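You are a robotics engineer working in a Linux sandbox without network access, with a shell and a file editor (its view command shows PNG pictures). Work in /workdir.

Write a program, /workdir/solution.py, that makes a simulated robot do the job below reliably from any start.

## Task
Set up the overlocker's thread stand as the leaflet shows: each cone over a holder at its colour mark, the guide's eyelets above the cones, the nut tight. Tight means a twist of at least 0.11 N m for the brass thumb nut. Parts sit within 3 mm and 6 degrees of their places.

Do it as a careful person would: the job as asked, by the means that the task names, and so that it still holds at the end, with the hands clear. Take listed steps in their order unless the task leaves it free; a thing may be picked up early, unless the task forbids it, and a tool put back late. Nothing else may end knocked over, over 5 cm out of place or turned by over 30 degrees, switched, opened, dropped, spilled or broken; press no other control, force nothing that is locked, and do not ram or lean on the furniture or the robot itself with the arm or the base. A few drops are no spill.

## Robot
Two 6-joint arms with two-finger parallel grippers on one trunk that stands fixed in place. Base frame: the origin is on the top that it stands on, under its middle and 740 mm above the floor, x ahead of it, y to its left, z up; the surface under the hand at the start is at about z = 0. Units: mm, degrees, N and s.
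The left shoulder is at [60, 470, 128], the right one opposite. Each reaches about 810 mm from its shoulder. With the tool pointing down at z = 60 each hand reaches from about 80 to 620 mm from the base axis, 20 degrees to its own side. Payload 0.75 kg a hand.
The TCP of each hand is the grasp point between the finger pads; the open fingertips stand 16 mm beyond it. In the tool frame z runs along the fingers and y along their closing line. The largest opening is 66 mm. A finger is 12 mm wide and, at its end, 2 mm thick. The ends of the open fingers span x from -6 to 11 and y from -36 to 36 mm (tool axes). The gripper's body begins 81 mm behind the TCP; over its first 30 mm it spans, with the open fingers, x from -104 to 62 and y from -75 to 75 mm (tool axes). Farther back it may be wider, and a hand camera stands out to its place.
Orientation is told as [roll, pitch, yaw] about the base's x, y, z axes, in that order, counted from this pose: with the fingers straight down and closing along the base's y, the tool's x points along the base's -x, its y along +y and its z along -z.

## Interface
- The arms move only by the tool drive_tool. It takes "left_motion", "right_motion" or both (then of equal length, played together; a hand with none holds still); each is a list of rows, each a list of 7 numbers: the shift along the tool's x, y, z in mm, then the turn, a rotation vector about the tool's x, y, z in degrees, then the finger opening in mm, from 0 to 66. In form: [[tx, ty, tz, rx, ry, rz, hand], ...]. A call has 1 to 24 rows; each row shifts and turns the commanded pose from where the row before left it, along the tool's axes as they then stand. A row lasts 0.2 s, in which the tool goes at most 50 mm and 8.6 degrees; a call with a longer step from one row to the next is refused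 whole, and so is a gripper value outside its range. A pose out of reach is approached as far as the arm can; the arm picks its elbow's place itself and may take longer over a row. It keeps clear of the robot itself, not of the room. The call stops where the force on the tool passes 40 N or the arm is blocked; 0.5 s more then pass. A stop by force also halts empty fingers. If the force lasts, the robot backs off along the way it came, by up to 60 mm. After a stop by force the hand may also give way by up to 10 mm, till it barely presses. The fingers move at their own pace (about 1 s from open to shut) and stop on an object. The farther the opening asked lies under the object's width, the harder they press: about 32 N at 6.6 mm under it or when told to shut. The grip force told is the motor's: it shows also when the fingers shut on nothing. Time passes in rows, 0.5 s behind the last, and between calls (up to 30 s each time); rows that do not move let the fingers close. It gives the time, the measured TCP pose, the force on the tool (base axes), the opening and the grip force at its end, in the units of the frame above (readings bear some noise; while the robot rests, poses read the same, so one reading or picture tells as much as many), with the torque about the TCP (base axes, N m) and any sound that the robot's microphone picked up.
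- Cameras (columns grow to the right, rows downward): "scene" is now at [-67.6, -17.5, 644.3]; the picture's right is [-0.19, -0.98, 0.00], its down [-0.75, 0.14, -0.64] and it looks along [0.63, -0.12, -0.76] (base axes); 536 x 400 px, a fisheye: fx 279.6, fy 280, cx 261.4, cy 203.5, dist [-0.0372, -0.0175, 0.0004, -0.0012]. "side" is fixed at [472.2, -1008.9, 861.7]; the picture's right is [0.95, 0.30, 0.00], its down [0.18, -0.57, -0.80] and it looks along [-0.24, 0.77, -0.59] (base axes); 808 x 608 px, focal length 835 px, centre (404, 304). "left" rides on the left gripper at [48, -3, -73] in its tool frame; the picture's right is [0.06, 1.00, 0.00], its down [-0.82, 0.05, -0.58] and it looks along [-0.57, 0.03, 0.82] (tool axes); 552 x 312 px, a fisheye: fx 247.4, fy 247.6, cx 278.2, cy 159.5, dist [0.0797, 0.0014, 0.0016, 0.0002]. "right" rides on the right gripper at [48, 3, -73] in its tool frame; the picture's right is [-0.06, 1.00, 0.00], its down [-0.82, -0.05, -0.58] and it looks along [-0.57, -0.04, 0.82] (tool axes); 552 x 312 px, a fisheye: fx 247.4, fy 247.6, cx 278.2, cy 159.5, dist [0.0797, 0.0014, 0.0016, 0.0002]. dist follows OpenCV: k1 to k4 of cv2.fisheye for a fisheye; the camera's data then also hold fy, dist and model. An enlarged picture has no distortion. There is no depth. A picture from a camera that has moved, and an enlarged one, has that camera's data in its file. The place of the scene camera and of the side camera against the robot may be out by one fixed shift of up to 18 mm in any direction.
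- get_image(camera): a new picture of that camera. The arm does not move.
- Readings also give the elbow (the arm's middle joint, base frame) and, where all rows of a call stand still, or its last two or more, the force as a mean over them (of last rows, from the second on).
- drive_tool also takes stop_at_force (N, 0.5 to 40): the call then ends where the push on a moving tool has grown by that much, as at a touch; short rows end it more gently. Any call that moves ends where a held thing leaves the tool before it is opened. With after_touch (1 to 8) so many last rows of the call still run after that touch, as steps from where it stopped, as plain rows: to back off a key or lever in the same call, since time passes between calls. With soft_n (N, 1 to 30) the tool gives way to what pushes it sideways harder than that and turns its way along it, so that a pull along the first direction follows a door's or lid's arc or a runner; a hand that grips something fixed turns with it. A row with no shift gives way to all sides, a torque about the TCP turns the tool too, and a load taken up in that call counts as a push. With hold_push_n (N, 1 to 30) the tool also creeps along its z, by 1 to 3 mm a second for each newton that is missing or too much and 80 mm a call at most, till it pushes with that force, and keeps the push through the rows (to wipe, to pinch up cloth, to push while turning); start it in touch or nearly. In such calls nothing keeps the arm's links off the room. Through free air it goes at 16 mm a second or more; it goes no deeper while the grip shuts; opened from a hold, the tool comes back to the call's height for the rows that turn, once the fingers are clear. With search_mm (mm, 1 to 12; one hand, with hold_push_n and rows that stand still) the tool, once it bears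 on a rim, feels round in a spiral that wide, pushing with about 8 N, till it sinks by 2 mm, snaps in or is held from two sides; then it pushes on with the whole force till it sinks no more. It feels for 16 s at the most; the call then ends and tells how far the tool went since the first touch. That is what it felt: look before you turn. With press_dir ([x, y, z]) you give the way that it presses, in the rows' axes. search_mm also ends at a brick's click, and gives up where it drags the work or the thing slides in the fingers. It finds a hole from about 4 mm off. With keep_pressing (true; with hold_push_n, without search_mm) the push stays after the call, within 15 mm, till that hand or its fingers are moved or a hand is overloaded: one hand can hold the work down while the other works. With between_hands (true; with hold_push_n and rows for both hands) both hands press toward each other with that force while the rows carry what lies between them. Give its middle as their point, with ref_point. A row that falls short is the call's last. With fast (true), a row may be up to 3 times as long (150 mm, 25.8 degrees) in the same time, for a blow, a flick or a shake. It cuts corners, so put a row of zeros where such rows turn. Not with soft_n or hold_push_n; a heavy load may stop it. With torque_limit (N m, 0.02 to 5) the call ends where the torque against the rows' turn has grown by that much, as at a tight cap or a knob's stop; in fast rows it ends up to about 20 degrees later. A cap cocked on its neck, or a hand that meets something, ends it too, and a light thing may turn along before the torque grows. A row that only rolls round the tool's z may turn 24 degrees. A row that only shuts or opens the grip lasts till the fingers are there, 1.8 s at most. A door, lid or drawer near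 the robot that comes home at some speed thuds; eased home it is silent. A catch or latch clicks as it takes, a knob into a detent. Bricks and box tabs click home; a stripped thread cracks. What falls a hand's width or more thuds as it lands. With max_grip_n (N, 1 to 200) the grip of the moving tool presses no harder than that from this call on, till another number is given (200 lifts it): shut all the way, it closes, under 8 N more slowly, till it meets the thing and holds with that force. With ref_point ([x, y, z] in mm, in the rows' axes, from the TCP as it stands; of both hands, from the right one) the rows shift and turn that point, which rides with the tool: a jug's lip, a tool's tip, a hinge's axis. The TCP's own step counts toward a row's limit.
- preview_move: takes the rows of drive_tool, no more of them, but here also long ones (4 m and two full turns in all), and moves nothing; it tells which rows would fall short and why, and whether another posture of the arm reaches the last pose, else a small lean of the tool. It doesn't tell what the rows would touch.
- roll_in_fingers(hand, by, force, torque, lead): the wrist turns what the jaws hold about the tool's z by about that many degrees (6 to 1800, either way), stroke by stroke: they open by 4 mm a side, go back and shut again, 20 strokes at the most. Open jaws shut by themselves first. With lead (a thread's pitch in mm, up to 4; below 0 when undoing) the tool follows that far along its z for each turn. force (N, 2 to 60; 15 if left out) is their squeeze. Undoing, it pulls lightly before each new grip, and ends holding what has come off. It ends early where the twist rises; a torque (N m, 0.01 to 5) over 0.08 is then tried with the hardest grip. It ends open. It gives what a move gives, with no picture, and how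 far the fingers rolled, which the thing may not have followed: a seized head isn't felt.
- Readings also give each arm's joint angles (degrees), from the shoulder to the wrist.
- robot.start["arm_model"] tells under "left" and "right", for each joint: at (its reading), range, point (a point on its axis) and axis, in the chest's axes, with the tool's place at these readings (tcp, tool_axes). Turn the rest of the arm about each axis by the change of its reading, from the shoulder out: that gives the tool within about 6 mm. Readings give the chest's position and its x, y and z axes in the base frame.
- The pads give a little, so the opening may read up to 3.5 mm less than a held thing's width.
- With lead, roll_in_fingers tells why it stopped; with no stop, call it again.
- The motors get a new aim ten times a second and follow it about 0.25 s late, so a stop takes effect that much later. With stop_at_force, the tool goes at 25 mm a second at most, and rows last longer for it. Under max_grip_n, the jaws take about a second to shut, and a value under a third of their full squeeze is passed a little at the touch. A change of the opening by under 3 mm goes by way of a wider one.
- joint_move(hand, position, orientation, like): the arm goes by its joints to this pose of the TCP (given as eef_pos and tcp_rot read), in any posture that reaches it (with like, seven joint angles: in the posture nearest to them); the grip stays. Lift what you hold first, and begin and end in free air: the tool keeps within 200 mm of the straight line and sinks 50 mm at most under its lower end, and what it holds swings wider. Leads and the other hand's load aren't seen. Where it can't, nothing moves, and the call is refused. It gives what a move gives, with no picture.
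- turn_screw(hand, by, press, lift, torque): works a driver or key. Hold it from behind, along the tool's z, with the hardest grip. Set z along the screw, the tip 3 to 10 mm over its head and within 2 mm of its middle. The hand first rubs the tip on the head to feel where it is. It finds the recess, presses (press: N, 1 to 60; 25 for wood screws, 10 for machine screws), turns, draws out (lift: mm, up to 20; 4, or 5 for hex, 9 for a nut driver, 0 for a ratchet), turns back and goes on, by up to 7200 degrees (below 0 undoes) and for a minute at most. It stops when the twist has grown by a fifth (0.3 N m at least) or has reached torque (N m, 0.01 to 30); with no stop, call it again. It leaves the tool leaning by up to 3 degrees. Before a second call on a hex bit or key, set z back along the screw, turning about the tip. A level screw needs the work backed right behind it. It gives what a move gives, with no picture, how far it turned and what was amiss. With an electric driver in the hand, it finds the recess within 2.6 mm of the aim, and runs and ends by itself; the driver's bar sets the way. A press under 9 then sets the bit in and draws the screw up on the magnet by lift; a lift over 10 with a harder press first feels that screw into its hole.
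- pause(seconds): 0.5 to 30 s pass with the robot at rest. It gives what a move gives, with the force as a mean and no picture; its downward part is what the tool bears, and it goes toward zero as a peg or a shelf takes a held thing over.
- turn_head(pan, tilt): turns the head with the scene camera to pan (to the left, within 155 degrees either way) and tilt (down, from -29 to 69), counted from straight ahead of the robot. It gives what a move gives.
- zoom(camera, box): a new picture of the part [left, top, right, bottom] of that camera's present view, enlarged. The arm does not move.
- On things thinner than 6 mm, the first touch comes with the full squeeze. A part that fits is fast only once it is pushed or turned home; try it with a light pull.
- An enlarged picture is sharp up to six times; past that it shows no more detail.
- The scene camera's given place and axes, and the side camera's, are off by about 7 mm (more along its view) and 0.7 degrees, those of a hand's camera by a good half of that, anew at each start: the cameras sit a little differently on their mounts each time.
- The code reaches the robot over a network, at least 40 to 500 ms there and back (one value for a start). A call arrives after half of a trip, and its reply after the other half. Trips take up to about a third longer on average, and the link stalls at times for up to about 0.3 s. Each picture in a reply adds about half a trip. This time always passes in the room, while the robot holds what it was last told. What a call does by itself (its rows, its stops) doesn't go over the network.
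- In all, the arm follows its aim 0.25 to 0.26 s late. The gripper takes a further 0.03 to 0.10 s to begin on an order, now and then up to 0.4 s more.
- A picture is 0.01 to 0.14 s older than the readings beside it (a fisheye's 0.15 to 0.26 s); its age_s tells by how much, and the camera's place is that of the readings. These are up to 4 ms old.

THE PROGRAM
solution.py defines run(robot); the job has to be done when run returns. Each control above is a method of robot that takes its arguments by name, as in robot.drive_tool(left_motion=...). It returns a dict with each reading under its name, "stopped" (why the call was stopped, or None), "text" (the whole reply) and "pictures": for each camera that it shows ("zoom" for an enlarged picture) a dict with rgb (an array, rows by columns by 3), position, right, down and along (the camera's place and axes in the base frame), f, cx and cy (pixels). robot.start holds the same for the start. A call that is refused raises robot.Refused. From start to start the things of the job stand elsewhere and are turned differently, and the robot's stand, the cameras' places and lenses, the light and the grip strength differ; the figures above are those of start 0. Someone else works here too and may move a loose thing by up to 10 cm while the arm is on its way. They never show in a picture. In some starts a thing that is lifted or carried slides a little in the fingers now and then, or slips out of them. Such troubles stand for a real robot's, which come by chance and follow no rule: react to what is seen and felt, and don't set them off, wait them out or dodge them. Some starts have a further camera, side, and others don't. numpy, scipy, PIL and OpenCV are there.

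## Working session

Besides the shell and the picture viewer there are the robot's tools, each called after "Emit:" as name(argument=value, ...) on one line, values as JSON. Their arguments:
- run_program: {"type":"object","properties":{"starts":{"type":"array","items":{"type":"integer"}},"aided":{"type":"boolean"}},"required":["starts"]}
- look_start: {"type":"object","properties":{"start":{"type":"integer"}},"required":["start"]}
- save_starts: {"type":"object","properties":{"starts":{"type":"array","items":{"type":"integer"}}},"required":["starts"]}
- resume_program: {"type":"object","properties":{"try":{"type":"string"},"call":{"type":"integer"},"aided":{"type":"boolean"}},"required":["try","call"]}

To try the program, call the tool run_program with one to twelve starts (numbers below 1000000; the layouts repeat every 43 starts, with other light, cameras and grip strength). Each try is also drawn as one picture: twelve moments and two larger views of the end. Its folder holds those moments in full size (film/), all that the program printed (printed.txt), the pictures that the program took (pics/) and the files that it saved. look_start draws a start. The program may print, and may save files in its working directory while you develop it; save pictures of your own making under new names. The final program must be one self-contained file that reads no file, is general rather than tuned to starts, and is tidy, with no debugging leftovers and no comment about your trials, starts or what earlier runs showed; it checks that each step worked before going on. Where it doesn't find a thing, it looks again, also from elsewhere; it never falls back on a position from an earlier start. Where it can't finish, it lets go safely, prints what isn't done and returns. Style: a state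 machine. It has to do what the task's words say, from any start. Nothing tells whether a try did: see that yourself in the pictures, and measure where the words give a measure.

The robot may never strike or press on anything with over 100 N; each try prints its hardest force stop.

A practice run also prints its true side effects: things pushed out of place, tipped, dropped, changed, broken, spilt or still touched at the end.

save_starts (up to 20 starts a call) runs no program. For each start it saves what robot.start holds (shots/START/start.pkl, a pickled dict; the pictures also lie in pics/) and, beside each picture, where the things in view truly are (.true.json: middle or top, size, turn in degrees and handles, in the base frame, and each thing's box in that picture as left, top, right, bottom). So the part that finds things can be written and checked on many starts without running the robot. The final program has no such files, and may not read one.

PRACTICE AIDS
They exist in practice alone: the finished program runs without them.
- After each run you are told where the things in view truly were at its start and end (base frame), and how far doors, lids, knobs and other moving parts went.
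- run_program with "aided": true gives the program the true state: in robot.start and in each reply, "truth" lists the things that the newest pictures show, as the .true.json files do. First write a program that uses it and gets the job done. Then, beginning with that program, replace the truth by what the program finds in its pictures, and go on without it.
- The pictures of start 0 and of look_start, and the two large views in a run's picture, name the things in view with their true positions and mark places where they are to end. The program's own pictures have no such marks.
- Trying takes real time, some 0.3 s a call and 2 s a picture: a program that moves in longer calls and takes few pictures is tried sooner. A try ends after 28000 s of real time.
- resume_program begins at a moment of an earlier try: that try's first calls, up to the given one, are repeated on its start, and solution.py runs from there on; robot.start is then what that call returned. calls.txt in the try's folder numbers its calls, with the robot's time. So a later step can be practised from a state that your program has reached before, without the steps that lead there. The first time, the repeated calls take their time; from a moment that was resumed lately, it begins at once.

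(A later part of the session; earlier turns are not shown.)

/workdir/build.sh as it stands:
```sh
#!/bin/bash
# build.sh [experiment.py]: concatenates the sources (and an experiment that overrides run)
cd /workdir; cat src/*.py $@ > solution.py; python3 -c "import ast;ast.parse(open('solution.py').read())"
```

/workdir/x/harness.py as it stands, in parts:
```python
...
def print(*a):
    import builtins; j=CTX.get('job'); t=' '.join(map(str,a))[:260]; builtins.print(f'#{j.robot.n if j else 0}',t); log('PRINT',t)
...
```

```bash
cd /workdir && cat src/j_job.py
```

```text
# ----------------------------------------------------------------------------------- the job

MOST_TROUBLES = 30
MOST_MOVES = 8          # of one part
TIGHT = 0.15            # N m; the twist to which the nut is turned
RUN_DOWN = 1750.0       # degrees after which the nut is still clear of the guide
LONGEST_RUN = 5000.0
# From where the left hand's camera looks for lost parts: x, y and heading. The right mirrors it.
VANTAGES = ((260, 330, -40), (430, 260, -90), (150, 150, 0), (200, 450, 0))
# From where a hand's camera looks at the plate: off the arm's bearing, lean and height.
CALIBRATIONS = ((0, 0, 190), (-45, 12, 175), (45, 0, 200), (0, 25, 175), (20, 10, 220), (-20, 5, 230),
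                (0, 15, 240))


class Job:
    """The state machine. Each state is a method that returns the next state."""

    def __init__(self, robot):
        self.robot, self.head, self.scene = robot, Head(robot), None
        self.arms = [Arm(robot, hand) for hand in ("left", "right")]
        self.part = self.seat = self.grip = self.goal = None    # the transfer under way
        self.held = None            # the part's pose in the tool's frame while it is carried
        self.sag = 0.0              # how much lower than that it may hang
        self.attempts = 0           # to get the held part into its seat
        self.turned = 0.0           # how far the nut has been turned
        self.tight, self.square = False, True
        self.troubles = collections.Counter()   # by the name of the state

    def run(self):
        state = self.prepare
        while state:
            state = self.step(state)

    def step(self, state):
        try:
            return state()
        except (Trouble, self.robot.Refused, ValueError) as trouble:
            print(f"{state.__name__}: {trouble}")
            self.troubles[state.__name__] += 1
        if sum(self.troubles.values()) <= MOST_TROUBLES:
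            return self.recover
        return self.report if state == self.finish else self.finish

    # Moves that several states use.

    def travel(self, arm, goal, opening=None):
        """Takes a hand to a pose: low if it carries a part, else over all that could stand there."""
        balls = hand_balls(max(arm.opening, opening or 0))
        loaded = self.held is not None and arm is self.grip.arm
        if loaded:
            load = apply(self.held, self.part.kind.outline)
            load = np.r_[load, load - self.sag * arm.tool[2, :3]] if self.sag else load
            balls = np.r_[balls, np.c_[load, np.ones(len(load))]]
        height = 155.0 if apart(goal, arm.tool) > 110 and not loaded else 0.0
        room = self.scene.room(self.part if loaded else None)
        arm.move(*find_route(arm, goal, room, balls, height), opening=opening)

    def park(self, arm):
        if not arm.parked():
            self.travel(arm, arm.parking())

    def approach(self, arm, goal, opening=OPEN):
        """Takes an empty hand to a pose, once the other is out of the way."""
        self.park(self.arms[arm is self.arms[0]])
        arm.sync()
        self.travel(arm, goal, opening)

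    def overlook(self, view=HEAD_VIEWS[0]):
        """Clears the head's view and takes a picture."""
        for arm in self.arms:
            self.park(arm)
        self.head.look(*view)

    def close_in(self):
        """Takes the hand before the part, and measures it from there; gives how far off it was."""
        part, grip = self.part, self.grip
        self.approach(grip.arm, backed(grip.tool(part.pose), grip.standoff))
        for slack in (9, 28):
            seen = self.measure(grip.arm, part, part.pose, slack)
            if seen is not None:
                moved = norm(grip.tool(seen)[:3, 3] - grip.tool(part.pose)[:3, 3])
                part.place(seen)
                return moved
        part.doubt()
        raise Trouble(f"the {part.kind.name} is not where it was")

    def seize(self):
        """Grips the part that the hand stands before."""
        part, grip, arm = self.part, self.grip, self.grip.arm
        tool = grip.tool(part.pose)
        arm.move(backed(tool, grip.standoff - 25), arm.raised(tool, 8), opening=grip.opening, pace=0.5)
        arm.creep(grip.pad, apply(tool, grip.pad), gap=2, tolerance=1.0)
        arm.lower(apply(arm.tool, grip.pad)[2] - apply(tool, grip.pad)[2])
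        arm.grip(0)
        if abs(arm.opening - grip.width) > 5.5:
            raise Trouble(f"the fingers miss the {part.kind.name}")
        self.held, self.sag = inv(arm.tool) @ part.pose, 0.0
        self.held[1, 3] -= apply(self.held, grip.pinch)[1]

    def confirm_hold(self):
        if not self.grip.arm.holds():
            raise Trouble(f"the {self.part.kind.name} is not in the fingers")
        if self.grip.arm.opening < self.grip.width - 6 and not self.sag:
            raise Trouble(f"the {self.part.kind.name} has slid till the fingers hold only its tip")

    def foot_height(self):
        return (self.grip.arm.tool @ self.held)[2, 3]

    def carrying_at(self, height):
        """The tool's pose with the held part over its goal, its foot at this height."""
        return shifted(self.goal, UP * (height - self.goal[2, 3])) @ inv(self.held)

    def enter(self, mouth):
        """Lowers the held part into a mouth at this height; if it bears on the rim, tries beside."""
        arm, foot, tool = self.grip.arm, self.held[:3, 3], self.carrying_at(mouth)
        hops = [y * Y_AXIS for y in (1.4, -1.4, 2.8, -2.8)]
        if mouth == self.part.kind.mouth:
            hops = [1.7 * level(a) for a in range(0, 360, 60)]
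            arm.move(shifted(tool, HOVER * UP), pace=0.3)
        for hop in [np.zeros(3)] + hops:
            aim = shifted(tool, self.goal[:3, :3] @ hop)
            arm.move(arm.raised(aim, 7), pace=0.15)
            arm.creep(foot, apply(aim, foot), gap=2.5, tolerance=0.5)
            arm.lower(self.foot_height() - mouth + 8)
            for turn, radius in enumerate((2.5, 4)):
                if self.foot_height() > mouth - 3.5:
                    arm.stir(foot, radius, 180 * turn)
            if self.foot_height() < mouth - 3.5:
                return True
            arm.lower(-4)
        return False

    def sink(self):
        """Takes the held part down from its mouth into its seat; True if it gets there."""
        arm, kind, foot = self.grip.arm, self.part.kind, self.held[:3, 3]
        tool = self.carrying_at(kind.seat)
        if kind in CONES.values():      # it has play on its holder
            arm.move(arm.raised(tool, 6), pace=0.2)
            arm.creep(foot, apply(tool, foot), gap=2, tolerance=0.6)
            arm.lower(self.foot_height() - kind.seat + 1)
        elif kind is NUT:
            arm.lower(self.foot_height() - kind.seat + 2)
        else:
            drift = ((arm.tool @ self.held) - self.goal)[:3, 3] * (1, 1, 0)
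            arm.move(shifted(tool, drift / 2 + 2 * UP), pace=0.2, free=False)
            arm.lower(min(self.foot_height() - kind.seat + 8, 16))
        return self.foot_height() < kind.seat + 3.5

    # Looks that several states use.

    def measure(self, arm, part, guess, slack, turn=3):
        """The pose of a part at rest, which may be off the guess by slack and turn, or None."""
        kind, step, shift = part.kind, max(1, slack / 14), max(8, slack)
        sight = Sight(arm, grown(apply(guess, kind.outline), slack + 4))
        if part.astray():
            near = around(guess, pose(apply(guess, kind.height / 2 * UP)), sliding(slack, step, 9, 3))
            sigma = (shift, shift, shift, 8, 8, 8)
        else:
            near = guess @ twists(sliding(slack, step, turn * bool(kind.period), turn / 3))
            sigma = (shift, shift, 2, 0.5, 0.5, turn)
        seen = sight.find(kind.shape, guess, sigma, near, self.scene.things(part))
        return seen.pose if seen.support > 0.62 and seen.count > 30 else None

    def measure_hold(self):
        """The part's pose in the tool's frame, or None. It may have slid or swung in the fingers."""
        arm, kind = self.grip.arm, self.part.kind
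        slides = grid((14, 2), (0, 1), (20, 2), (0, 1), (24, 4)) + (0, 0, 14, 0, 0)
        for offsets, slack in ((grid((4, 1), (1, 1), (5, 1), (0, 1), (6, 1.5)), 3), (slides, 15)):
            guess = arm.tool @ self.held
            sight = Sight(arm, grown(apply(guess, kind.outline), 2 * slack))
            near = around(guess, sight.tool @ pose(PINCH), offsets)
            seen = sight.find(kind.shape, guess, [slack] * 6, near, self.scene.things(self.part))
            if seen.support > 0.66:
                return inv(sight.tool) @ seen.pose
        return None

    def fix_stand(self, arm):
        """Calibrates an arm on the plate and on what stands on it."""
        stand, loaded = self.scene.stand, self.held is not None
        shape, others = self.scene.landmark(self.part if loaded else None)
        others += [(self.part.kind.shape, arm.tool @ self.held)] if loaded else []
        outline = apply(stand, shape.edges(apply(inv(stand), arm.tool[:3, 3]))[:, :3])
        return Sight(arm, outline).fix_stand(shape, stand, others)

    def fix_stud(self, arm, kind, where):
        """Corrects an arm by where its camera sees the stud, past the guide or the nut at a pose."""
        stud = self.scene.stand @ pose(NUT.mouth * UP)
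        sight = Sight(arm, apply(stud, np.r_[grown(0 * UP, 25), grown(-45 * UP, 45)]))
        others = [(cone.shape, self.scene.part_of(cone).pose) for cone in CONES.values()]
        near = stud @ twists(grid((4, 1), (4, 1), (3, 1.5), (0, 1), (0, 1), (4.5, 1.5)))
        seen = sight.find(MATES[kind], stud, (2, 2, 2, 0.8, 0.8, 3), near,
                          others + [(kind.shape, where)])
        if seen.support > 0.6 and seen.count > 40:
            arm.foot = arm.foot + (stud - seen.pose)[:3, 3]

    def eyes(self):
        """Cameras at one place after another: the head's turned about, then the hands'."""
        for view in HEAD_VIEWS:
            self.overlook(view)
            yield self.head
        for arm, (x, y, yaw) in itertools.product(self.arms, VANTAGES):
            side = np.sign(arm.chain.shoulder[1])
            tool = pose((x, side * y, 270), tool_rotation(side * yaw))
            if ease(arm, [tool], self.scene.room(), hand_balls(OPEN)) > 0.7:
                self.approach(arm, tool)
                yield HandEye(arm, self.head)

    def follow_traces(self, part, visited):
        """Takes a hand's camera to each place where a lost part may be, the latest first."""
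        for trace in part.traces[::-1]:
            place = apply(trace, part.kind.height / 2 * UP) * (1, 1, 0) + 20 * UP
            if part.pose is None and all(norm(place - other) > 60 for other in visited):
                visited.append(place)
                views = views_of(self.arms, place, [self.scene.robot_body] + self.scene.things())
                if views:
                    arm, tool = views[(part.searches + part.doubts) % len(views)]
                    self.approach(arm, tool)
                    self.scene.seek_near(HandEye(arm, self.head), part, place)

    def plan(self, seat, early=False):
        """Sets up a transfer for a seat, or to a spot on the way there; False if there is none.

        Early, it sets up only a transfer of a part that the steps before it would put out of reach."""
        def rooms(part):
            now = self.scene.room(part)
            return now, self.scene.room_at(seat.step) if early else now

        parts = sorted((part for part in self.scene.loose(seat.kind) if not part.astray()),
                       key=lambda part: apart(part.pose, seat.pose))
        plans = [(plan_transfer(self.arms, seat.kind, part.pose, seat.pose, rooms(part)[1]), part)
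                 for part in parts]
        best, part = max(plans, key=lambda plan: plan[0].score, default=(Transfer(), None))
        if best.score < 0.5 and parts and parts[0].moves < MOST_MOVES:
            relay = plan_relay(self.arms, seat.kind, parts[0].pose, seat.pose, *rooms(parts[0]))
            if relay.score > 1.35 * best.score:
                return self.adopt(relay, parts[0])
        if early and part:
            part.cleared = best.score > 0
            return False
        return self.adopt(best, part, seat) or any(self.rescue(part) for part in parts)

    def rescue(self, part):
        """Sets up a transfer to a free spot for a part in a bad place; False if there is none."""
        seat = next(seat for seat in self.scene.open_seats() if seat.kind is part.kind)
        room = self.scene.room(part)
        grips = any_grips(self.arms, part.kind, part.pose, room) if part.moves < MOST_MOVES else []
        return self.adopt(plan_rescue(part.kind, grips, part.pose, seat.pose, room), part)

    def adopt(self, transfer, part, seat=None):
        self.part, self.seat, self.grip, self.goal = part, seat, transfer.grip, transfer.goal
        return transfer.score > 0

    # The states.

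    def prepare(self):
        """Parks the arms, and finds the stand and its colour marks."""
        for arm in self.arms:
            arm.sync()
            arm.move(arm.parking(), opening=OPEN)
        for pan, tilt in HEAD_VIEWS:
            self.head.look(pan, tilt)
            if (stand := self.head.find_plate()) is not None:
                self.scene = Scene(self.arms, stand, self.head.marks(stand))
                return self.survey
        raise Trouble("the plate is not to be seen")

    def survey(self):
        self.overlook()
        return self.take_stock

    def take_stock(self):
        """Makes sure that each loose part is where it was, and looks for those that are not."""
        self.scene.verify(self.head)
        self.scene.seek(self.head)
        if not any(part.pose is None or part.dropped for part in self.scene.parts):
            self.head.remember()
        return self.calibrate if any(len(arm.sightings) < 2 for arm in self.arms) else self.choose

    def calibrate(self):
        """Each hand's camera looks at its fingertips and at the plate from several postures."""
        middle = apply(self.scene.stand, PLATE_MIDDLE)
        for arm, (i, (askew, lean, height)) in itertools.product(self.arms, enumerate(CALIBRATIONS)):
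            yaw = heading(middle - arm.chain.shoulder) + askew
            place = middle - (90 + 3 * lean) * level(yaw) + height * UP
            tool = arm.drawn_in(pose(place, tool_rotation(yaw, lean)), 0, slack=45)
            enough = len(arm.sightings) >= 4 and arm.finger_fits
            if enough or ease(arm, [tool], self.scene.room(), hand_balls(OPEN)) < 1:
                continue
            self.approach(arm, tool, 30 if i % 2 else OPEN)
            if len(arm.finger_fits) < 2:
                tips = itertools.product((-15, 15), vec(1, -1) * (arm.opening / 2 + 16), (22, -10))
                Sight(arm, apply(arm.tool, list(tips))).fix_fingers()
            self.fix_stand(arm)
        if any(len(arm.sightings) < 2 for arm in self.arms):
            raise Trouble("a hand's camera does not find the plate")
        return self.choose

    def choose(self):
        """Picks what to do next: the first open seat's part, or what is left once all are seated."""
        seats, self.grip = self.scene.open_seats(), None
        if not self.square:
            return self.straighten
        if not seats:
            return self.finish if self.tight or self.turned >= LONGEST_RUN else self.tighten
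        step = seats[0].step
        if any(part.searches < 1 + (part.kind in STEPS[step]) for part in self.scene.lost()):
            return self.search
        if any(self.rescue(part) for part in self.scene.parts if part.astray()):
            return self.fetch
        for seat in seats[-2:]:
            if 0 < step < seat.step and not self.scene.part_of(seat.kind).cleared:
                if self.plan(seat, early=True):
                    return self.fetch
        for seat in seats:
            if seat.step == step and self.plan(seat):
                return self.fetch
        doubtful = [part for kind in STEPS[step] for part in self.scene.loose(kind)]
        if not doubtful:
            return self.finish
        for part in doubtful:
            part.doubt()
        raise Trouble(f"no {doubtful[0].kind.name} is within reach")

    def search(self):
        """Looks for the lost parts from other places, and closely where there is a trace of them."""
        visited = collections.defaultdict(list)
        for eye in self.eyes():
            self.scene.seek(eye, thorough=True)
            for part in self.scene.lost():
                self.follow_traces(part, visited[part])
            if not self.scene.lost():
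                break
        for part in self.scene.lost():
            part.searches += 1
        return self.choose

    def fetch(self):
        """Looks at the part from close by, grips it and lifts it."""
        if self.close_in() > 8:
            return self.choose
        arm, lift = self.grip.arm, lift_for(self.part.kind, self.part.pose)
        self.seize()
        arm.move(shifted(arm.tool, UP * lift), pace=0.4, free=False)
        self.confirm_hold()
        self.attempts = 0
        return self.carry

    def carry(self):
        """Takes the part over its goal."""
        height = self.part.kind.mouth if self.seat else self.goal[2, 3] + self.sag
        hover = self.carrying_at(height + HOVER)
        if self.seat and self.part.kind is GUIDE:       # it would hide the stud
            hover = shifted(hover, -22 * self.goal[:3, 0])
        self.travel(self.grip.arm, hover)
        self.confirm_hold()
        return self.align

    def align(self):
        """Measures how the part sits in the fingers, and where the stand is."""
        arm, kind, held = self.grip.arm, self.part.kind, self.measure_hold()
        self.confirm_hold()
        if held is None and self.seat:
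            raise Trouble(f"the {kind.name} does not sit well in the fingers")
        if held is not None:
            change, self.held = untwist(inv(self.held) @ held), held
            if max(norm(change[:3]), norm(change[3:5])) > 7 and self.attempts < 4:
                self.attempts += 1
                return self.carry
        self.fix_stand(arm)
        if self.seat and kind in MATES:
            self.fix_stud(arm, kind, arm.tool @ self.held)
        return self.insert if self.seat else self.set_down

    def insert(self):
        """Puts the part into its seat; where that fails, it rises for another look."""
        kind = self.part.kind
        mouths = [kind.mouth] + [UPPER.seat + UPPER_TENON] * (kind is GUIDE)
        if all(self.enter(mouth) for mouth in mouths) and self.sink():
            self.confirm_hold()
            return self.release
        self.grip.arm.move(self.carrying_at(kind.mouth + HOVER), pace=0.3, free=False)
        self.attempts += 1
        if self.attempts >= 4:
            raise Trouble(f"the {kind.name} does not go into its seat")
        return self.carry

    def set_down(self):
        """Sets the part on the table."""
        arm, height = self.grip.arm, self.goal[2, 3]
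        arm.move(arm.raised(self.carrying_at(height), 5 + self.sag), pace=0.15)
        arm.settle(self.foot_height() - height + 3)
        self.confirm_hold()
        return self.release

    def release(self):
        self.part.put(self.goal)
        self.held = None
        self.grip.arm.withdraw(self.grip.standoff)
        return self.check if self.seat else self.survey

    def check(self):
        """Looks whether the part is in its seat, from the hand and then from the head."""
        part, seat, height = self.part, self.seat, self.goal[2, 3]
        on_masts = part.kind in MATES       # these may be left leaning
        near = self.measure(self.grip.arm, part, self.goal, 14 if on_masts else 6, 6)
        part.pose = self.goal if near is None else near
        self.overlook()
        seen = self.head.examine(part.kind, upright(*part.pose[:2, 3], height, yaw_of(self.goal)),
                                 self.scene.things(part), sigma=(8, 8, 0.3, 0.2, 0.2, 4))
        if seen.support < 0.75 and near is None:
            part.lose(dropped=True)
            raise Trouble(f"the {part.kind.name} is not where it was put")
        if abs(part.pose[2, 3] - height) > 3.5:
            raise Trouble(f"the {part.kind.name} is not all the way down")
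        best = near if seen.support < 0.75 else seen.pose
        part.pose = upright(*best[:2, 3], height, yaw_of(best))
        off = apart(part.pose, seat.pose)
        if off > (16 if on_masts else 5):
            raise Trouble(f"the {part.kind.name} is {off:.0f} mm off its seat")
        if part.kind in CONES.values() and off > 2 and self.attempts < 6:
            return self.centre
        part.seat, part.dropped, self.square = seat, False, not on_masts or off < 3.5
        return self.take_stock

    def centre(self):
        """Shifts a cone in its play on the holder, by as much as it was seen off its seat."""
        part, seat = self.part, self.seat.pose
        off = (part.pose - seat)[:2, 3]
        self.attempts += 2
        self.close_in()
        self.goal = upright(*(part.pose[:2, 3] - off), seat[2, 3], yaw_of(part.pose))
        self.seize()
        self.sink()
        return self.release

    def tighten(self):
        """Turns the nut down stroke by stroke, till it has twice resisted with the full twist.

        The strokes carry the guide round in its play, so it is set straight shortly before the
        nut clamps it, and again at the end."""
        nut = self.scene.part_of(NUT)
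        pinch = nut.seat.pose[:3, 3] + (NUT_TOP - THREAD_LENGTH) * UP
        self.grip = stroke = plan_stroke(self.arms, pinch, self.scene.room_at(STEPS.index([LOWER])))
        arm, stops = stroke.arm, 0
        self.approach(arm, backed(stroke.tool(0), 50))
        self.fix_stud(arm, NUT, nut.pose)
        arm.move(stroke.tool(0), opening=38, pace=0.3)
        pause_at, self.square = RUN_DOWN if self.turned < RUN_DOWN else LONGEST_RUN, False
        while stops < 2 and self.turned < pause_at:
            arm.follow(arm.joints_for(stroke.arc(stroke.swing)))
            arm.grip(0)
            if abs(arm.opening - NUT.widths[0]) > 4:
                raise Trouble("the fingers miss the nut")
            resists = arm.wind(stroke.arc(-stroke.swing, 4 if stops else 7.5, press=1.5), TIGHT)
            arm.grip(33)
            arm.sync()
            stops = stops + 1 if resists else 0
            self.turned += 0 if resists else 2 * stroke.swing
        arm.follow(arm.joints_for(stroke.arc(0)))
        arm.withdraw()
        self.tight = stops == 2
        nut.pose = shifted(nut.seat.pose, -THREAD_LENGTH * UP)
        return self.straighten

    def straighten(self):
        """Grips the guide's bar as it should stand: that turns it in its play and rights the masts."""
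        guide = self.scene.part_of(GUIDE)
        seat, room = guide.seat.pose, self.scene.room_at(guide.seat.step)
        grips = [Grip(arm, GUIDE, turn, lean, (1, y, 0)) for arm in self.arms for y in (78, -78)
                 for turn in (90, -90) for lean in (0, 10, 20, 30, 40, -10, -20, -30)]
        self.grip = grip = max(grips, key=lambda grip: grip.rate(seat, room))
        arm = grip.arm
        self.approach(arm, backed(grip.tool(seat), grip.standoff))
        self.fix_stand(arm)
        arm.move(grip.tool(seat), pace=0.3)
        arm.grip(30)
        arm.grip(0)
        arm.withdraw(grip.standoff)
        seen = self.measure(arm, guide, seat, 4)
        most = min(4.0, 1.1 + 0.5 * self.troubles["straighten"])
        if seen is None or apart(seen, seat) > 3 or abs(yaw_of(inv(seat) @ seen)) > most:
            raise Trouble("the guide does not stand straight")
        guide.pose, self.square = seen, True
        return self.check_nut if self.tight else self.choose

    def check_nut(self):
        """Looks whether the tight nut bears on the guide."""
        down = self.scene.part_of(GUIDE).pose @ pose(GUIDE_TOP * UP)
        sight = Sight(self.grip.arm, apply(down, grown(8 * UP, 22)))
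        seen = sight.find(NUT.shape, down, (0.3, 0.3, 4, 0.3, 0.3, 1),
                          down @ twists(grid((1, 1), (1, 1), (6, 0.5))))
        if seen.support > 0.6 and (seen.pose - down)[2, 3] > 2:
            self.tight = False
            raise Trouble("the nut sticks above the guide")
        return self.choose

    def recover(self):
        """After a trouble: sets a held part aside or frees the hands, and takes stock anew."""
        grip, next_state = self.grip, self.survey if self.scene else self.prepare
        if grip:
            grip.arm.failures[grip.kind, grip.lean] += 1
        for arm in self.arms:
            arm.sync()
        if self.held is not None:
            grip.arm.grip(0)
            if grip.arm.holds():
                return self.set_aside
            if self.seat and apart(grip.arm.tool @ self.held, self.goal) < 15:
                next_state = self.check     # it may have fallen into its seat
            self.part.lose(dropped=True)
            self.part.traces.append(grip.arm.tool @ self.held)
            self.held = None
        for arm in self.arms:
            if not arm.parked():
                with contextlib.suppress(Trouble):      # the arm may be at the end of its range
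                    arm.withdraw()
        return next_state

    def set_aside(self):
        """Finds a free spot for the held part, which may have slid to the end of the fingers."""
        arm, kind = self.grip.arm, self.part.kind
        now, room = arm.tool @ self.held, self.scene.room(self.part)
        self.sag = min(35.0, kind.height - self.grip.pinch[2] + 4)
        if self.seat and apart(now, self.goal) < 20 and now[2, 3] < kind.mouth + HOVER / 2:
            arm.move(shifted(arm.tool, UP * lift_for(kind, now)), pace=0.3, free=False)
        self.grip.held = self.held
        transfer = plan_rescue(kind, [(1.0, self.grip)], now, now, room)
        if transfer.score <= 0:
            raise Trouble(f"there is no spot for the {kind.name}")
        self.adopt(transfer, self.part)
        return self.carry

    def finish(self):
        """Lets go of all and clears the hands."""
        if self.held is not None:
            self.grip.arm.put_down(self.foot_height())
            self.held = None
        for arm in self.arms if self.scene else ():
            if arm.aim_opening < OPEN:
                arm.withdraw()
            self.park(arm)
        return self.report

    def report(self):
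        undone = ["the stand is not found"]
        if self.scene:
            undone = [f"no {seat.kind.name} in its seat" for seat in self.scene.open_seats()]
        undone += ["the nut is not tight"] * (not self.tight)
        undone += ["the guide is askew"] * (not self.square)
        print("Not done: " + "; ".join(undone) if undone else "The thread stand is set up.")


def run(robot):
    Job(robot).run()
```

```bash
cd /workdir && cat t80.py; cat x/fixbody.py; cat dev.py; cat x/harness.py; ./build.sh; python3 -c "
import solution as s
for k in s.KINDS: print(k.name, len(k.points), len(k.outline))"
```

```text
from rp import *
from rp import _FIX
from lv import views
import time,copy
def tinted(v,white,tint):
    t=copy.copy(v); m=cv2.GaussianBlur(np.float32(likeness(v.tones-24,white,tint)),(0,0),2)
    t.tones=np.dstack([50+200*np.minimum(m*3,1)]*3).astype(np.float32); return t
def polish(shape,v,tv,best,covers,ends,mode):
    sg=(25,25,25,12,12,12)
    for _ in range(3):
        w=best.pose; starts=[w]
        for end in ends:
            p=pose(apply(w,end))
            starts+=[p@twist(np.r_[0,0,0,s*20*a])@inv(p)@w for a in np.eye(3) for s in (1,-1)]
        fits=[]
        for s in starts:
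            s=fit(shape,[tv],s,sg,covers,mode).pose
            fits.append(fit(shape,[v],s,sg,covers,(10,5,2.5,2)))
        new=max(fits,key=lambda f:f.support*(f.count>20))
        if new.support<best.support+.03: break
        best=new
    return best
for run,lo,hi in (('039_start57',504,518),('039_start57',374,386),('039_start48',667,681)):
    ck=max(c for c in cks(run) if c<=lo); job,_=load(run,ck); room=job.scene.room(); kind=CONES['teal']; P=pictures(run); sc=job.scene
    known=[sc.robot_body]+sc.things()[len(sc.fixtures):]
    masks=[(Silhouette().add(s,edges=False),a) for s,a in known]+[*sc.fixtures.values()]
    for d in views(run):
        if 'eye' in d and lo<d['n']<=hi:
            f=_FIX[d['name'][1:]]; v=View(loadpic(P[d['n']])); back=inv(d['cam'])
            px=v.rgb.reshape(-1,3); white=np.median(px[px.sum(1)>np.percentile(px.sum(1),85)],0); tv=tinted(v,white,'teal')
            cov=[(s,back@a) for s,a in masks]
            if d['eye']!='scene': cov+=[(finger_solids(66),inv([a for a in job.arms if a.hand==d['eye']][0].mount))]
            o=f"{run} {d['n']} {d['name'][-6:]} {d['support']:.2f}"
            for mode,c in (((50,30,16),cov),((50,30,16),cov[len(known):])):
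                t=time.time(); b=polish(f.shape,v,tv,Fit(back@d['pose'],0),c,apply(f.rest,[0*UP,kind.spine]),mode); p=d['cam']@b.pose@f.rest
                o+=f" | {b.support:.2f} n{b.count} {p[:3,3].round()} {p[:3,2]} {time.time()-t:.1f}s"
            print(o)

_begin=begin
def run(robot):
    CTX['views']=True
    job,state=_begin(robot); job.scene.robot_body=(robot_shape(job.arms),np.eye(4)); job.__dict__.setdefault('sag',0.0)
    for p in job.scene.parts: p.__dict__.setdefault('last',None); p.__dict__.setdefault('traces',[])
    part=job.part; _rel=Job.release
    def release(s):
        r=_rel(s); CTX['stop']=s.part is part and s.goal[2,2]>.99; return r
    Job.release=release
    drive_job(job,state)
import glob,pickle,json,sys
for _f in sorted(glob.glob('/workdir/src/*.py')):
    exec(compile(open(_f).read(),_f,'exec'))
from mont import mont
np.set_printoptions(precision=2,suppress=True,linewidth=170)
def draw(view,items,covers=(),scale=1):
    im=cv2.resize(view.rgb[...,::-1].astype(np.uint8),None,fx=scale,fy=scale,interpolation=cv2.INTER_CUBIC)
    for k,(sh,w) in enumerate(items):
        rows,_=visible_edges(sh,w,covers,1.5)
        if not len(rows): continue
        px=view.project(apply(w,rows[:,:3]))
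        for p in px[view.contains(px,0)]:
            p=(p+.5)*scale-.5
            cv2.circle(im,(int(p[0]*16),int(p[1]*16)),10,[(0,255,0),(255,0,255),(255,255,0)][k%3],-1,cv2.LINE_AA,4)
    return im
def loadpic(path):
    p=json.load(open(path+'.json')); p['rgb']=cv2.imread(path+'.png')[...,::-1]; return p
def mkview(d):
    v=View.__new__(View); v.__dict__.update(d); return v
def gam(im,g=.7): return np.clip(255*(np.asarray(im)/255.)**g,0,255).astype(np.uint8)


# ---- development harness: logs, checkpoints
import pickle,sys,types,time,os,traceback
np.set_printoptions(precision=2,suppress=True,linewidth=190)
_m=types.ModuleType('sol'); sys.modules['sol']=_m
for _n,_c in list(globals().items()):
    if isinstance(_c,type) and _c.__module__==__name__: _c.__module__='sol'; setattr(_m,_n,_c)
_FIX={n:v for n,v in globals().items() if isinstance(v,(Kind,Shape))}; _FIX.update({'c'+k:v for k,v in CONES.items()})
_FIX.update({f'{n}_lying{i}':f for n,v in _FIX.items() if isinstance(v,PartKind) for i,f in enumerate(v.fallen)})
_FIX.update({'s'+n:v.shape for n,v in _FIX.items() if isinstance(v,Kind)})
_FIX.update({'mate'+k.name:v for k,v in MATES.items()})
_LOG=open('log.txt','w'); _VIEWS=[]; CTX={}
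import builtins
def log(*a): builtins.print(*a,file=_LOG,flush=True)
class Counter:
    def __init__(s,r,n=0): s._r,s.n,s.start,s.Refused,s.t=r,n,r.start,r.Refused,0
    def __getattr__(s,k):
        def call(**kw):
            s.n+=1; r=getattr(s._r,k)(**kw); s.t=r.get('time',s.t); s.last=r
            tx=r.get('text','')
            o=[l[:200] for l in tx.split('\n') if 'ound' in l or 'hear' in l or 'reach' in l]
            if r.get('stopped') or o: log('   !!',s.n,k,r.get('stopped'),o)
            return r
        return call
def _save(job,state):
    ids={id(v):n for n,v in _FIX.items()}
    class P(pickle.Pickler):
        def persistent_id(s,o): return 'robot' if o is job.robot else ids.get(id(o))
    h=job.head; keep=dict(h.__dict__); h.maps={}; h.soft=None; h.view=None; h.news=1.0; h.memory={k:v.astype(np.float16) for k,v in h.memory.items()}
    for a in job.arms: a.lens.rgb=a.lens.tones=None; a.reply={k:v for k,v in a.reply.items() if k not in('pictures','truth')}
    os.makedirs('ck',exist_ok=True); P(open(f'ck/{job.robot.n}.pkl','wb')).dump((job,state)); h.__dict__.update(keep)
def _load(path,robot):
    class U(pickle.Unpickler):
        def persistent_load(s,n): return robot if n=='robot' else _FIX[n]
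    return U(open(path,'rb')).load()
def _wrap(cls,name,after,before=None):
    f=getattr(cls,name)
    def g(s,*a,**k):
        b=before(s,*a,**k) if before else None; r=f(s,*a,**k); after(s,r,b,*a,**k); return r
    g.__name__=name; setattr(cls,name,g)
def _found(s,r,b,shape,guess,*a,**k):
    nm=[n for n,v in _FIX.items() if v is shape][0]
    log(f'   find#{s.arm.robot.n} {nm} {r.support:.2f} n{r.count}',untwist(inv(guess)@r.pose))
    if CTX.get('views'): _VIEWS.append(dict(n=s.arm.robot.n,name=nm,view={**s.view.__dict__,'rgb':s.view.rgb.astype(np.uint8),'tones':None},cam=s.camera,pose=r.pose,guess=guess,mount=s.arm.mount,opening=s.opening,state=CTX['state'],support=r.support))
_wrap(Sight,'find',_found)
_wrap(Sight,'fix_stand',lambda s,r,b,*a:log('   stand',r,untwist(inv(b)@s.camera)),lambda s,*a:s.camera)
_wrap(Sight,'fix_fingers',lambda s,r,b:log('   fingers',r,untwist(inv(s.arm.told_mount)@s.arm.mount)))
def _creep(s,r,b,point,target,gap,tolerance): log(f'   creep {r} calls {s.robot.n-b[0]}',b[1],'->',apply(s.tool,point)-target)
_wrap(Arm,'creep',_creep,lambda s,point,target,**k:(s.robot.n,apply(s.tool,point)-target))
def _pos(s):
    j=CTX['job']; return (untwist(inv(pose([*j.goal[:2,3],0],j.goal[:3,:3]))@s.tool@j.held) if j.held is not None else s.tool[:3,3].round(1))
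_wrap(Arm,'lower',lambda s,r,b,d:log(f'   lower {d:.1f}',_pos(s),'F',s.force,'g',s.opening))
_wrap(Arm,'stir',lambda s,r,b,p,rad,ph:log(f'   stir {rad}',_pos(s),'F',s.force))
_wrap(Arm,'move',lambda s,r,b,*c,**k:log(f'   move#{s.robot.n} {s.hand[0]} {len(c)}',c[-1][:3,3].round(),'err',(s.tool-c[-1])[:3,3].round(1),f'slack {s.slack(s.tool):.0f} g {s.opening}'))
_wrap(Eye,'misses',lambda s,r,b,k,w,c:r and log('   head misses',k.name,w[:2,3]))
def _nm(k): return [n for n,v in _FIX.items() if v is k][0]
_wrap(Eye,'find',lambda s,r,b,k,n,*a:n and log(f'   {s.name} finds#{s.robot.n}',_nm(k),[(round(sp,2),*w[:3,3].round().tolist(),round(yaw_of(w))) for sp,w in r]))
_wrap(Scene,'seek_fallen',lambda s,r,b,e,k,fs,g:log(f'   {e.name} fallen#{e.robot.n}',_nm(k),len(fs),f'{r[0].support:.2f}',*(() if r[0].pose is None else (r[0].pose[:3,3].round(),'axis',r[0].pose[:3,2]))))
_wrap(Eye,'polish',lambda s,r,b,k,g,c:log(f'   polish#{s.robot.n}',g[:3,3].round(),g[:3,2],f'-> {r.support:.2f}',r.pose[:3,3].round(),r.pose[:3,2]))
def _examined(s,r,b,kind,guess,*a,**k):
    if CTX['state']=='check': log(f'   HEAD#{s.robot.n} {kind.name} {r.support:.2f} n{r.count}',untwist(inv((CTX['job'].seat or types.SimpleNamespace(pose=guess)).pose)@r.pose))
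    if CTX.get('views'): _VIEWS.append(dict(n=s.robot.n,name='s'+_nm(kind),eye=s.name,cam=s.camera,pose=r.pose,guess=guess,state=CTX['state'],support=r.support))
_wrap(Eye,'examine',_examined)
_wrap(Arm,'wind',lambda s,r,b,t,q:log(f'   wind#{s.robot.n} {r}',(s.tool-t[-1])[:3,3].round(1),s.opening))
Arm.force=property(lambda s:vec(*s.reply[s.hand+'_ft_force']))
def print(*a):
    import builtins; j=CTX.get('job'); t=' '.join(map(str,a))[:260]; builtins.print(f'#{j.robot.n if j else 0}',t); log('PRINT',t)
def drive_job(job,state,stop=None):
    CTX['job']=job; t0=time.time()
    while state:
        n=state.__name__; CTX['state']=n
        if n in('fetch','tighten','straighten','recover','align','finish','search','choose','centre','check'): _save(job,n)
        g=job.grip
        log(f'#{job.robot.n} t{job.robot.t:.0f} r{time.time()-t0:.0f} {n}',*((_nm(g.kind),g.arm.hand,'lean',g.lean,'turn',round(g.turn),'from',job.part.pose[:3,3].round(),'to',job.goal[:3,3].round(),'' if job.seat else f'RELAY axis {job.part.pose[:3,2]} -> {job.goal[:3,2]} pinch {g.pinch}') if n=='fetch' else ()))
        if n==stop or CTX.get('stop') or time.time()-t0>CTX.get('limit',2500) or sum(job.troubles.values())>CTX.get('most',9): break
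        try: state=job.step(state)
        except Exception: print(traceback.format_exc()[-250:]); log(traceback.format_exc()); break
    print('end',f't{job.robot.t:.0f} calls {job.robot.n} seated',sum(p.seat is not None for p in job.scene.parts),'troubles',dict(job.troubles))
    if _VIEWS: pickle.dump(_VIEWS,open('views.pkl','wb'))
def begin(robot):
    r=Counter(robot)
    if robot.start.get('time',0)>0:
        path=open('/workdir/resume.txt').read().strip(); job,n=_load(path,r); job.troubles.clear(); r.n=int(os.path.basename(path)[:-4]); CTX['job']=job
        if n=='choose' and job.head.view is None: pass
        return job,getattr(job,n)
    job=Job(r); return job,job.prepare
def run(robot):
    CTX['views']=True
    drive_job(*begin(robot))
holder 336 55
yellow cone 550 100
teal cone 550 100
black cone 550 100
red cone 550 100
lower mast 596 57
upper mast 528 49
guide 1222 211
nut 325 17
```

```bash
cd /workdir && diff src_old6/f_head.py src/f_head.py; diff src_old6/i_scene.py src/i_scene.py; ls runs | tail -8; grep -n "fallen\|polish\|^#" runs/043*/log.txt | head -90
```

```text
4a5
> FALLEN_SIGMA = (25, 25, 25, 12, 12, 12)     # how far a fallen part may be off a guess
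114c115
<             sigma = (25, 25, 25, 12, 12, 12)
---
>             sigma = FALLEN_SIGMA
143a145,163
> 
>     def polish(self, kind, guess, covers):
>         """Fits a part that may be far off a guess: to the patch of its colour, then to its edges."""
>         back = inv(self.camera)
>         best, covers = Fit(back @ guess), [(shape, back @ at) for shape, at in covers] + self.blinds
>         view = zoom_on(self.robot, self.name, self.view, apply(best.pose, grown(kind.outline, 35)), 80)
>         patch = view.showing(np.minimum(3 * likeness(view.rgb, self.white, next(iter(kind.tints))), 1))
>         ends = kind.height / 2 * UP + np.outer((0.5, -0.5), kind.spine)
>         swings = np.r_[np.zeros((1, 6)), 20 * np.eye(6)[3:], -20 * np.eye(6)[3:]]
>         for _ in range(3):
>             before, starts = best, [around(best.pose, pose(end), swings) for end in apply(best.pose, ends)]
>             for start in np.concatenate(starts)[1:]:
>                 rough = fit(kind.shape, [patch], start, FALLEN_SIGMA, covers, (40, 24, 14)).pose
>                 seen = fit(kind.shape, [view], rough, FALLEN_SIGMA, covers, (10, 5, 2.5, 2))
>                 if seen.support > best.support and seen.count > 0.3 * len(kind.points):
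>                     best = seen
>             if best.support < before.support + 0.03:
>                 break
>         return Fit(self.camera @ best.pose, best.support)
133c133
<                     fallen = self.seek_fallen(eye, kind, kind.fallen[:2], self.floor)
---
>                     fallen = self.seek_fallen(eye, kind, kind.fallen[:2], self.floor)[0]
146c146,151
<         seen = self.seek_fallen(eye, part.kind, part.kind.fallen, ground)
---
>         fits = self.seek_fallen(eye, part.kind, part.kind.fallen, ground)
>         seen = fits[0]
>         for rough in fits[:-1]:
>             if seen.support < 0.85:
>                 fine = self.resting(part.kind, eye.polish(part.kind, rough.pose, self.things()))
>                 seen = fine if fine.support > 0.85 else seen
152c157
<         """The best fit of a part that rests on something and owes no edges to the known parts."""
---
>         """Fits of a fallen part that owe no edges to the known parts, from the best to a blank."""
155c160
<         best, room = Fit(None), self.room()
---
>         fits = []
157,160c162,163
<             gap = abs(room.distance(apply(seen.pose, kind.outline)).min())
<             seen.support *= np.interp(gap, (5, 20), (1, 0.6))
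<             best = max(best, seen, key=lambda f: f.support)
<             if best.support > 0.93:
---
>             fits.append(self.resting(kind, seen))
>             if fits[-1].support > 0.93:
162c165,170
<         return best
---
>         return sorted(fits, key=lambda f: -f.support) + [Fit(None)]
> 
>     def resting(self, kind, seen):
>         """The fit of a part, with less support if it floats or lies within other things."""
>         gap = abs(self.room().distance(apply(seen.pose, kind.outline)).min())
>         return Fit(seen.pose, seen.support * np.interp(gap, (5, 20), (1, 0.6)))
040_start99
041_start86
042_start129
042_start131
042_start132
042_start135
043_start57
044_start48
1:#366 t0 r0 search
3:   scene fallen#373 cteal 2 0.00
5:   right fallen#385 cteal 7 0.00
8:   scene fallen#393 cteal 2 0.32 [312.  16.  17.] axis [-0.02  0.01  1.  ]
10:   scene fallen#400 cteal 2 0.41 [555.  16.  36.] axis [-0.03  0.02  1.  ]
12:   left fallen#417 cteal 7 0.40 [412.  58.  43.] axis [-0.02 -0.01  1.  ]
13:   polish#418 [412.  58.  43.] [-0.02 -0.01  1.  ] -> 0.00 [412.  58.  43.] [-0.02 -0.01  1.  ]
14:   polish#419 [ 570. -140.   11.] [0.04 0.45 0.89] -> 0.00 [ 570. -140.   11.] [0.04 0.45 0.89]
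15:   polish#420 [586.  26.  12.] [-0.37  0.27  0.89] -> 0.00 [586.  26.  12.] [-0.37  0.27  0.89]
18:   scene fallen#428 cteal 2 0.00
21:   left fallen#434 cteal 2 0.23 [604.  40.  -6.] axis [0.01 0.02 1.  ]
24:   left fallen#444 cteal 2 0.00
27:   left fallen#452 cteal 2 0.35 [579.  23.   1.] axis [ 0. -0.  1.]
30:   left fallen#460 cteal 2 0.00
34:   right fallen#468 cteal 2 0.22 [ 574. -152.   -1.] axis [ 0.01 -0.01  1.  ]
37:   right fallen#478 cteal 2 0.00
40:   right fallen#487 cteal 2 0.24 [ 605. -133.   62.] axis [-0.99 -0.02 -0.13]
43:   right fallen#492 cteal 2 0.00
44:#492 t740 r269 choose
45:#492 t740 r269 search
48:   scene fallen#500 cteal 2 0.00
50:   right fallen#510 cteal 7 0.29 [562.  18.  42.] axis [-0.01 -0.03  1.  ]
51:   polish#511 [562.  18.  42.] [-0.01 -0.03  1.  ] -> 0.00 [562.  18.  42.] [-0.01 -0.03  1.  ]
54:   left fallen#528 cteal 7 0.00
57:   scene fallen#536 cteal 2 0.39 [248.  70. 100.] axis [ 0.54 -0.83 -0.16]
59:   scene fallen#543 cteal 2 0.41 [556.  16.  35.] axis [-0.03  0.01  1.  ]
61:   scene fallen#550 cteal 2 0.00
64:   left fallen#556 cteal 2 0.26 [602.  45.  -3.] axis [ 0.   -0.01  1.  ]
67:   left fallen#567 cteal 2 0.00
70:   left fallen#576 cteal 2 0.36 [582.  22.  -0.] axis [-0.01  0.    1.  ]
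73:   left fallen#585 cteal 2 0.00
77:   right fallen#593 cteal 2 0.22 [ 576. -150.   -3.] axis [ 0.02 -0.01  1.  ]
80:   right fallen#603 cteal 2 0.00
83:   right fallen#611 cteal 2 0.00
86:   right fallen#616 cteal 2 0.00
87:#616 t906 r515 choose
88:#616 t906 r515 fetch cblack right lean 0 turn 135 from [ 102. -312.    0.] to [300. -40.  16.] 
95:#626 t925 r528 carry
97:#627 t932 r535 align
100:#631 t935 r540 carry
102:#632 t937 r542 align
105:#636 t940 r548 insert
113:#646 t955 r562 release
116:#650 t961 r566 check
120:#656 t968 r573 take_stock
122:   scene fallen#661 cteal 2 0.00
123:#661 t968 r583 choose
124:#661 t968 r583 fetch cred right lean 0 turn 52 from [ 473. -233.    0.] to [ 301. -118.   16.] 
131:#671 t990 r596 carry
133:#672 t996 r603 align
136:#676 t999 r609 insert
144:#683 t1010 r620 release
147:#687 t1016 r624 check
151:#693 t1023 r632 take_stock
153:   scene fallen#698 cteal 2 0.00
154:#698 t1023 r642 choose
155:#698 t1023 r642 finish
156:#698 t1023 r642 report
```

```bash
cd /workdir && cat rp.py lv.py; timeout 500 python3 t80.py
```

```text
# offline replay helpers
from dev import *
import types,os,re
_m=types.ModuleType('sol'); sys.modules['sol']=_m
for _n,_c in list(globals().items()):
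    if isinstance(_c,type): setattr(_m,_n,_c)
_FIX={n:v for n,v in globals().items() if isinstance(v,(Kind,Shape))}; _FIX.update({'c'+k:v for k,v in CONES.items()})
_FIX.update({f'{n}_lying{i}':f for n,v in _FIX.items() if isinstance(v,PartKind) for i,f in enumerate(v.fallen)})
_FIX.update({'s'+n:v.shape for n,v in _FIX.items() if isinstance(v,Kind)})
_FIX.update({'mate'+k.name:v for k,v in MATES.items()})
def load(run,n,robot=None):
    class U(pickle.Unpickler):
        def persistent_load(s,k): return robot if k=='robot' else _FIX[k]
    return U(open(f'/workdir/runs/{run}/ck/{n}.pkl','rb')).load()
def cks(run): return sorted(int(f[:-4]) for f in os.listdir(f'/workdir/runs/{run}/ck'))
def pictures(run,what='zoom'):
    calls=[int(l.split()[0]) for l in open(f'/workdir/runs/{run}/calls.txt') if l.split()[-1]==('zoom' if what=='zoom' else 'get_image')]
    files=sorted(glob.glob(f'/workdir/runs/{run}/pics/*_{what}.png'),key=lambda f:int(os.path.basename(f).split('_')[0]))
    files=[f for f in files if not os.path.basename(f).startswith('000')]
    return dict(zip(calls[::-1],[f[:-4] for f in files][::-1]))
def sight(arm,path):
    s=Sight.__new__(Sight); s.arm=arm; s.view=View(loadpic(path)); s.q=arm.q; s.opening=arm.opening; return s
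from dev import *
def shape_of(n): 
    if n.startswith('mate'): return MATES[GUIDE if 'guide' in n else NUT]
    return CONES[n[2:]].shape if n.startswith('sc') else globals()[n[1:]].shape if n[0]=='s' else globals()[n]
def views(run): return pickle.load(open(f'/workdir/runs/{run}/views.pkl','rb'))
def vw(d):
    v=mkview(d['view']); v.rgb=v.rgb.astype(np.float32); v.tones=cv2.GaussianBlur(v.rgb,(0,0),.7)+24; return v
if __name__=='__main__':
    V={d['n']:d for d in views(sys.argv[1])}; ims=[]
    for a in sys.argv[2:]:
        d=V[int(a.rstrip('r'))]; v=vw(d); v.rgb=gam(v.rgb,.75).astype(np.float32)
        im=draw(v,[] if a[-1]=='r' else [(shape_of(d['name']),inv(d['cam'])@d['pose'])],[(finger_solids(d['opening']),inv(d['mount']))]); ims.append(cv2.resize(im,(500,500),interpolation=cv2.INTER_AREA))
    while len(ims)%3: ims.append(0*ims[0])
    cv2.imwrite('/workdir/v/lv.png',np.vstack([np.hstack(ims[i:i+3]) for i in range(0,len(ims),3)])); print(im.shape)
039_start57 508 lying0 0.40 | 0.44 n85 [282. -34.  15.] [-0.14  0.4   0.91] 2.3s | 0.92 n205 [299.  35.  41.] [-0.27 -0.53  0.8 ] 2.6s
039_start57 509 lying0 0.21 | 0.64 n60 [395.  24.  49.] [-0.52  0.14  0.84] 3.0s | 0.36 n99 [393.  21.  38.] [ 0.01 -0.19  0.98] 1.5s
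039_start57 510 lying1 0.65 | 0.67 n67 [278.  70.  91.] [-0.08 -1.   -0.04] 1.9s | 0.50 n48 [267.  55. 186.] [ 0.06 -0.71 -0.7 ] 2.1s
039_start57 511 lying1 0.40 | 0.75 n56 [286.  -0.  55.] [ 0.2  -0.05 -0.98] 2.1s | 0.44 n68 [289. -41. 129.] [ 0.51 -0.24 -0.82] 1.7s
039_start57 512 lying2 0.34 | 0.40 n96 [301.  76. 104.] [-0.08 -0.92  0.38] 2.1s | 0.44 n100 [288.  70. 130.] [ 0.23 -0.94 -0.24] 2.5s
039_start57 513 lying3 0.42 | 0.56 n57 [278. -40.  36.] [ 0.41  0.9  -0.18] 2.0s | 0.45 n99 [279. -49.  84.] [-0.07  0.86 -0.51] 2.2s
039_start57 514 lying3 0.36 | 0.46 n66 [407.  23.  45.] [-0.97  0.02 -0.22] 2.1s | 0.46 n122 [399.  23.  74.] [-0.86 -0.3  -0.4 ] 1.2s
039_start57 515 lying4 0.44 | 0.95 n208 [299.  36.  42.] [-0.27 -0.52  0.81] 2.5s | 0.94 n259 [299.  37.  42.] [-0.27 -0.53  0.8 ] 2.2s
039_start57 516 lying5 0.34 | 0.71 n196 [299.  37.  41.] [-0.27 -0.53  0.81] 3.5s | 0.52 n177 [299.  36.  42.] [-0.27 -0.46  0.85] 2.6s
039_start57 517 lying5 0.43 | 0.66 n72 [305.  52.   5.] [-0.24 -0.41  0.88] 2.6s | 0.70 n231 [299.  37.  42.] [-0.26 -0.49  0.83] 2.6s
039_start57 518 lying6 0.36 | 0.80 n65 [287.  -0.  56.] [ 0.08  0.49 -0.87] 1.9s | 0.38 n98 [279. -47.  82.] [-0.01  0.85 -0.53] 1.5s
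039_start57 378 lying0 0.37 | 0.55 n48 [311.  21.  13.] [-0.27 -0.31  0.91] 2.1s | 0.36 n80 [286. -51.  41.] [-0.14  0.16  0.98] 2.2s
039_start57 379 lying0 0.23 | 0.48 n67 [ 357. -101.  121.] [-0.5   0.43  0.75] 2.9s | 0.65 n85 [397. -39.  43.] [-0.25 -0.92  0.31] 2.0s
039_start57 380 lying1 0.50 | 0.53 n32 [220. -19. 112.] [ 0.83  0.35 -0.43] 1.8s | 0.39 n41 [210. -19. 135.] [ 0.86  0.19 -0.47] 1.2s
039_start57 381 lying1 0.29 | 0.30 n63 [425.  39.  85.] [-0.76 -0.6  -0.25] 2.6s | 0.42 n58 [429. -23. 125.] [-0.92  0.01 -0.39] 2.4s
039_start57 382 lying2 0.25 | 0.52 n71 [346. -23.  77.] [0.89 0.01 0.47] 3.2s | 0.37 n72 [351.  -6.  63.] [ 0.85 -0.15  0.5 ] 1.3s
039_start57 383 lying3 0.62 | 0.62 n35 [220. -12. 118.] [ 0.83  0.25 -0.5 ] 1.4s | 0.43 n47 [220.  -8. 127.] [ 0.82  0.17 -0.55] 1.3s
039_start57 384 lying3 0.26 | 0.34 n48 [439. -37. 113.] [-0.92  0.02 -0.39] 2.1s | 0.40 n43 [422. -32. 146.] [-0.79  0.1  -0.6 ] 2.2s
039_start57 385 lying5 0.48 | 0.49 n21 [309.   7.  84.] [-0.32  0.54  0.78] 1.7s | 0.49 n34 [244. -47. 154.] [0.18 0.51 0.84] 1.4s
039_start57 386 lying5 0.49 | 0.52 n77 [303.  41.  30.] [-0.28 -0.37  0.89] 1.5s | 0.98 n303 [299.  35.  41.] [-0.27 -0.53  0.8 ] 2.3s
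039_start48 671 lying0 0.17 | 0.76 n99 [285.  20.  47.] [-0.16  0.62  0.77] 3.4s | 0.48 n132 [287.  21.  42.] [-0.17  0.57  0.8 ] 2.4s
039_start48 672 lying0 0.12 | 0.67 n53 [283.   8.  48.] [-0.12  0.71  0.69] 3.0s | 0.59 n43 [352.  94.  -4.] [-0.33  0.52  0.79] 1.8s
039_start48 673 lying1 0.44 | 0.52 n47 [279. 105. 137.] [-0.1  -0.86 -0.51] 3.1s | 0.46 n76 [276. 100. 149.] [-0.07 -0.78 -0.62] 1.5s
039_start48 674 lying1 0.27 | 0.31 n32 [309. 134.  92.] [-0.79 -0.57  0.21] 2.0s | 0.37 n101 [344.  80.  83.] [-0.87  0.02 -0.5 ] 2.0s
039_start48 675 lying2 0.59 | 0.80 n117 [287.  19.  42.] [-0.17  0.59  0.79] 4.0s | 0.44 n82 [267.  29.  94.] [-0.07  0.81  0.58] 1.6s
039_start48 676 lying2 0.22 | 0.59 n58 [276. -29. 125.] [0.08 0.99 0.09] 3.1s | 0.34 n65 [265. -35.  80.] [0.01 1.   0.04] 2.6s
039_start48 677 lying3 0.47 | 0.55 n61 [287.  -4.  36.] [ 0.02  1.   -0.06] 2.7s | 0.41 n92 [282.  13.  67.] [ 0.1   0.82 -0.56] 1.6s
039_start48 678 lying3 0.27 | 0.63 n43 [305. 132.  79.] [ 0.43 -0.67 -0.6 ] 3.0s | 0.44 n102 [271.  76.  94.] [ 0.38 -0.47 -0.79] 1.6s
039_start48 679 lying4 0.25 | 0.28 n44 [277.  79.  49.] [ 0.61 -0.55  0.57] 2.5s | 0.29 n55 [269.  69.  93.] [ 0.57 -0.32  0.75] 2.0s
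039_start48 680 lying4 0.56 | 0.90 n105 [294.  81.  43.] [-0.29 -0.61  0.74] 2.1s | 0.96 n297 [294.  84.  40.] [-0.29 -0.58  0.76] 1.6s
039_start48 681 lying6 0.57 | 0.60 n73 [267.  53. 104.] [ 0.03  0.35 -0.94] 2.9s | 0.41 n90 [268.  52.  91.] [ 0.    0.75 -0.66] 1.3s
```

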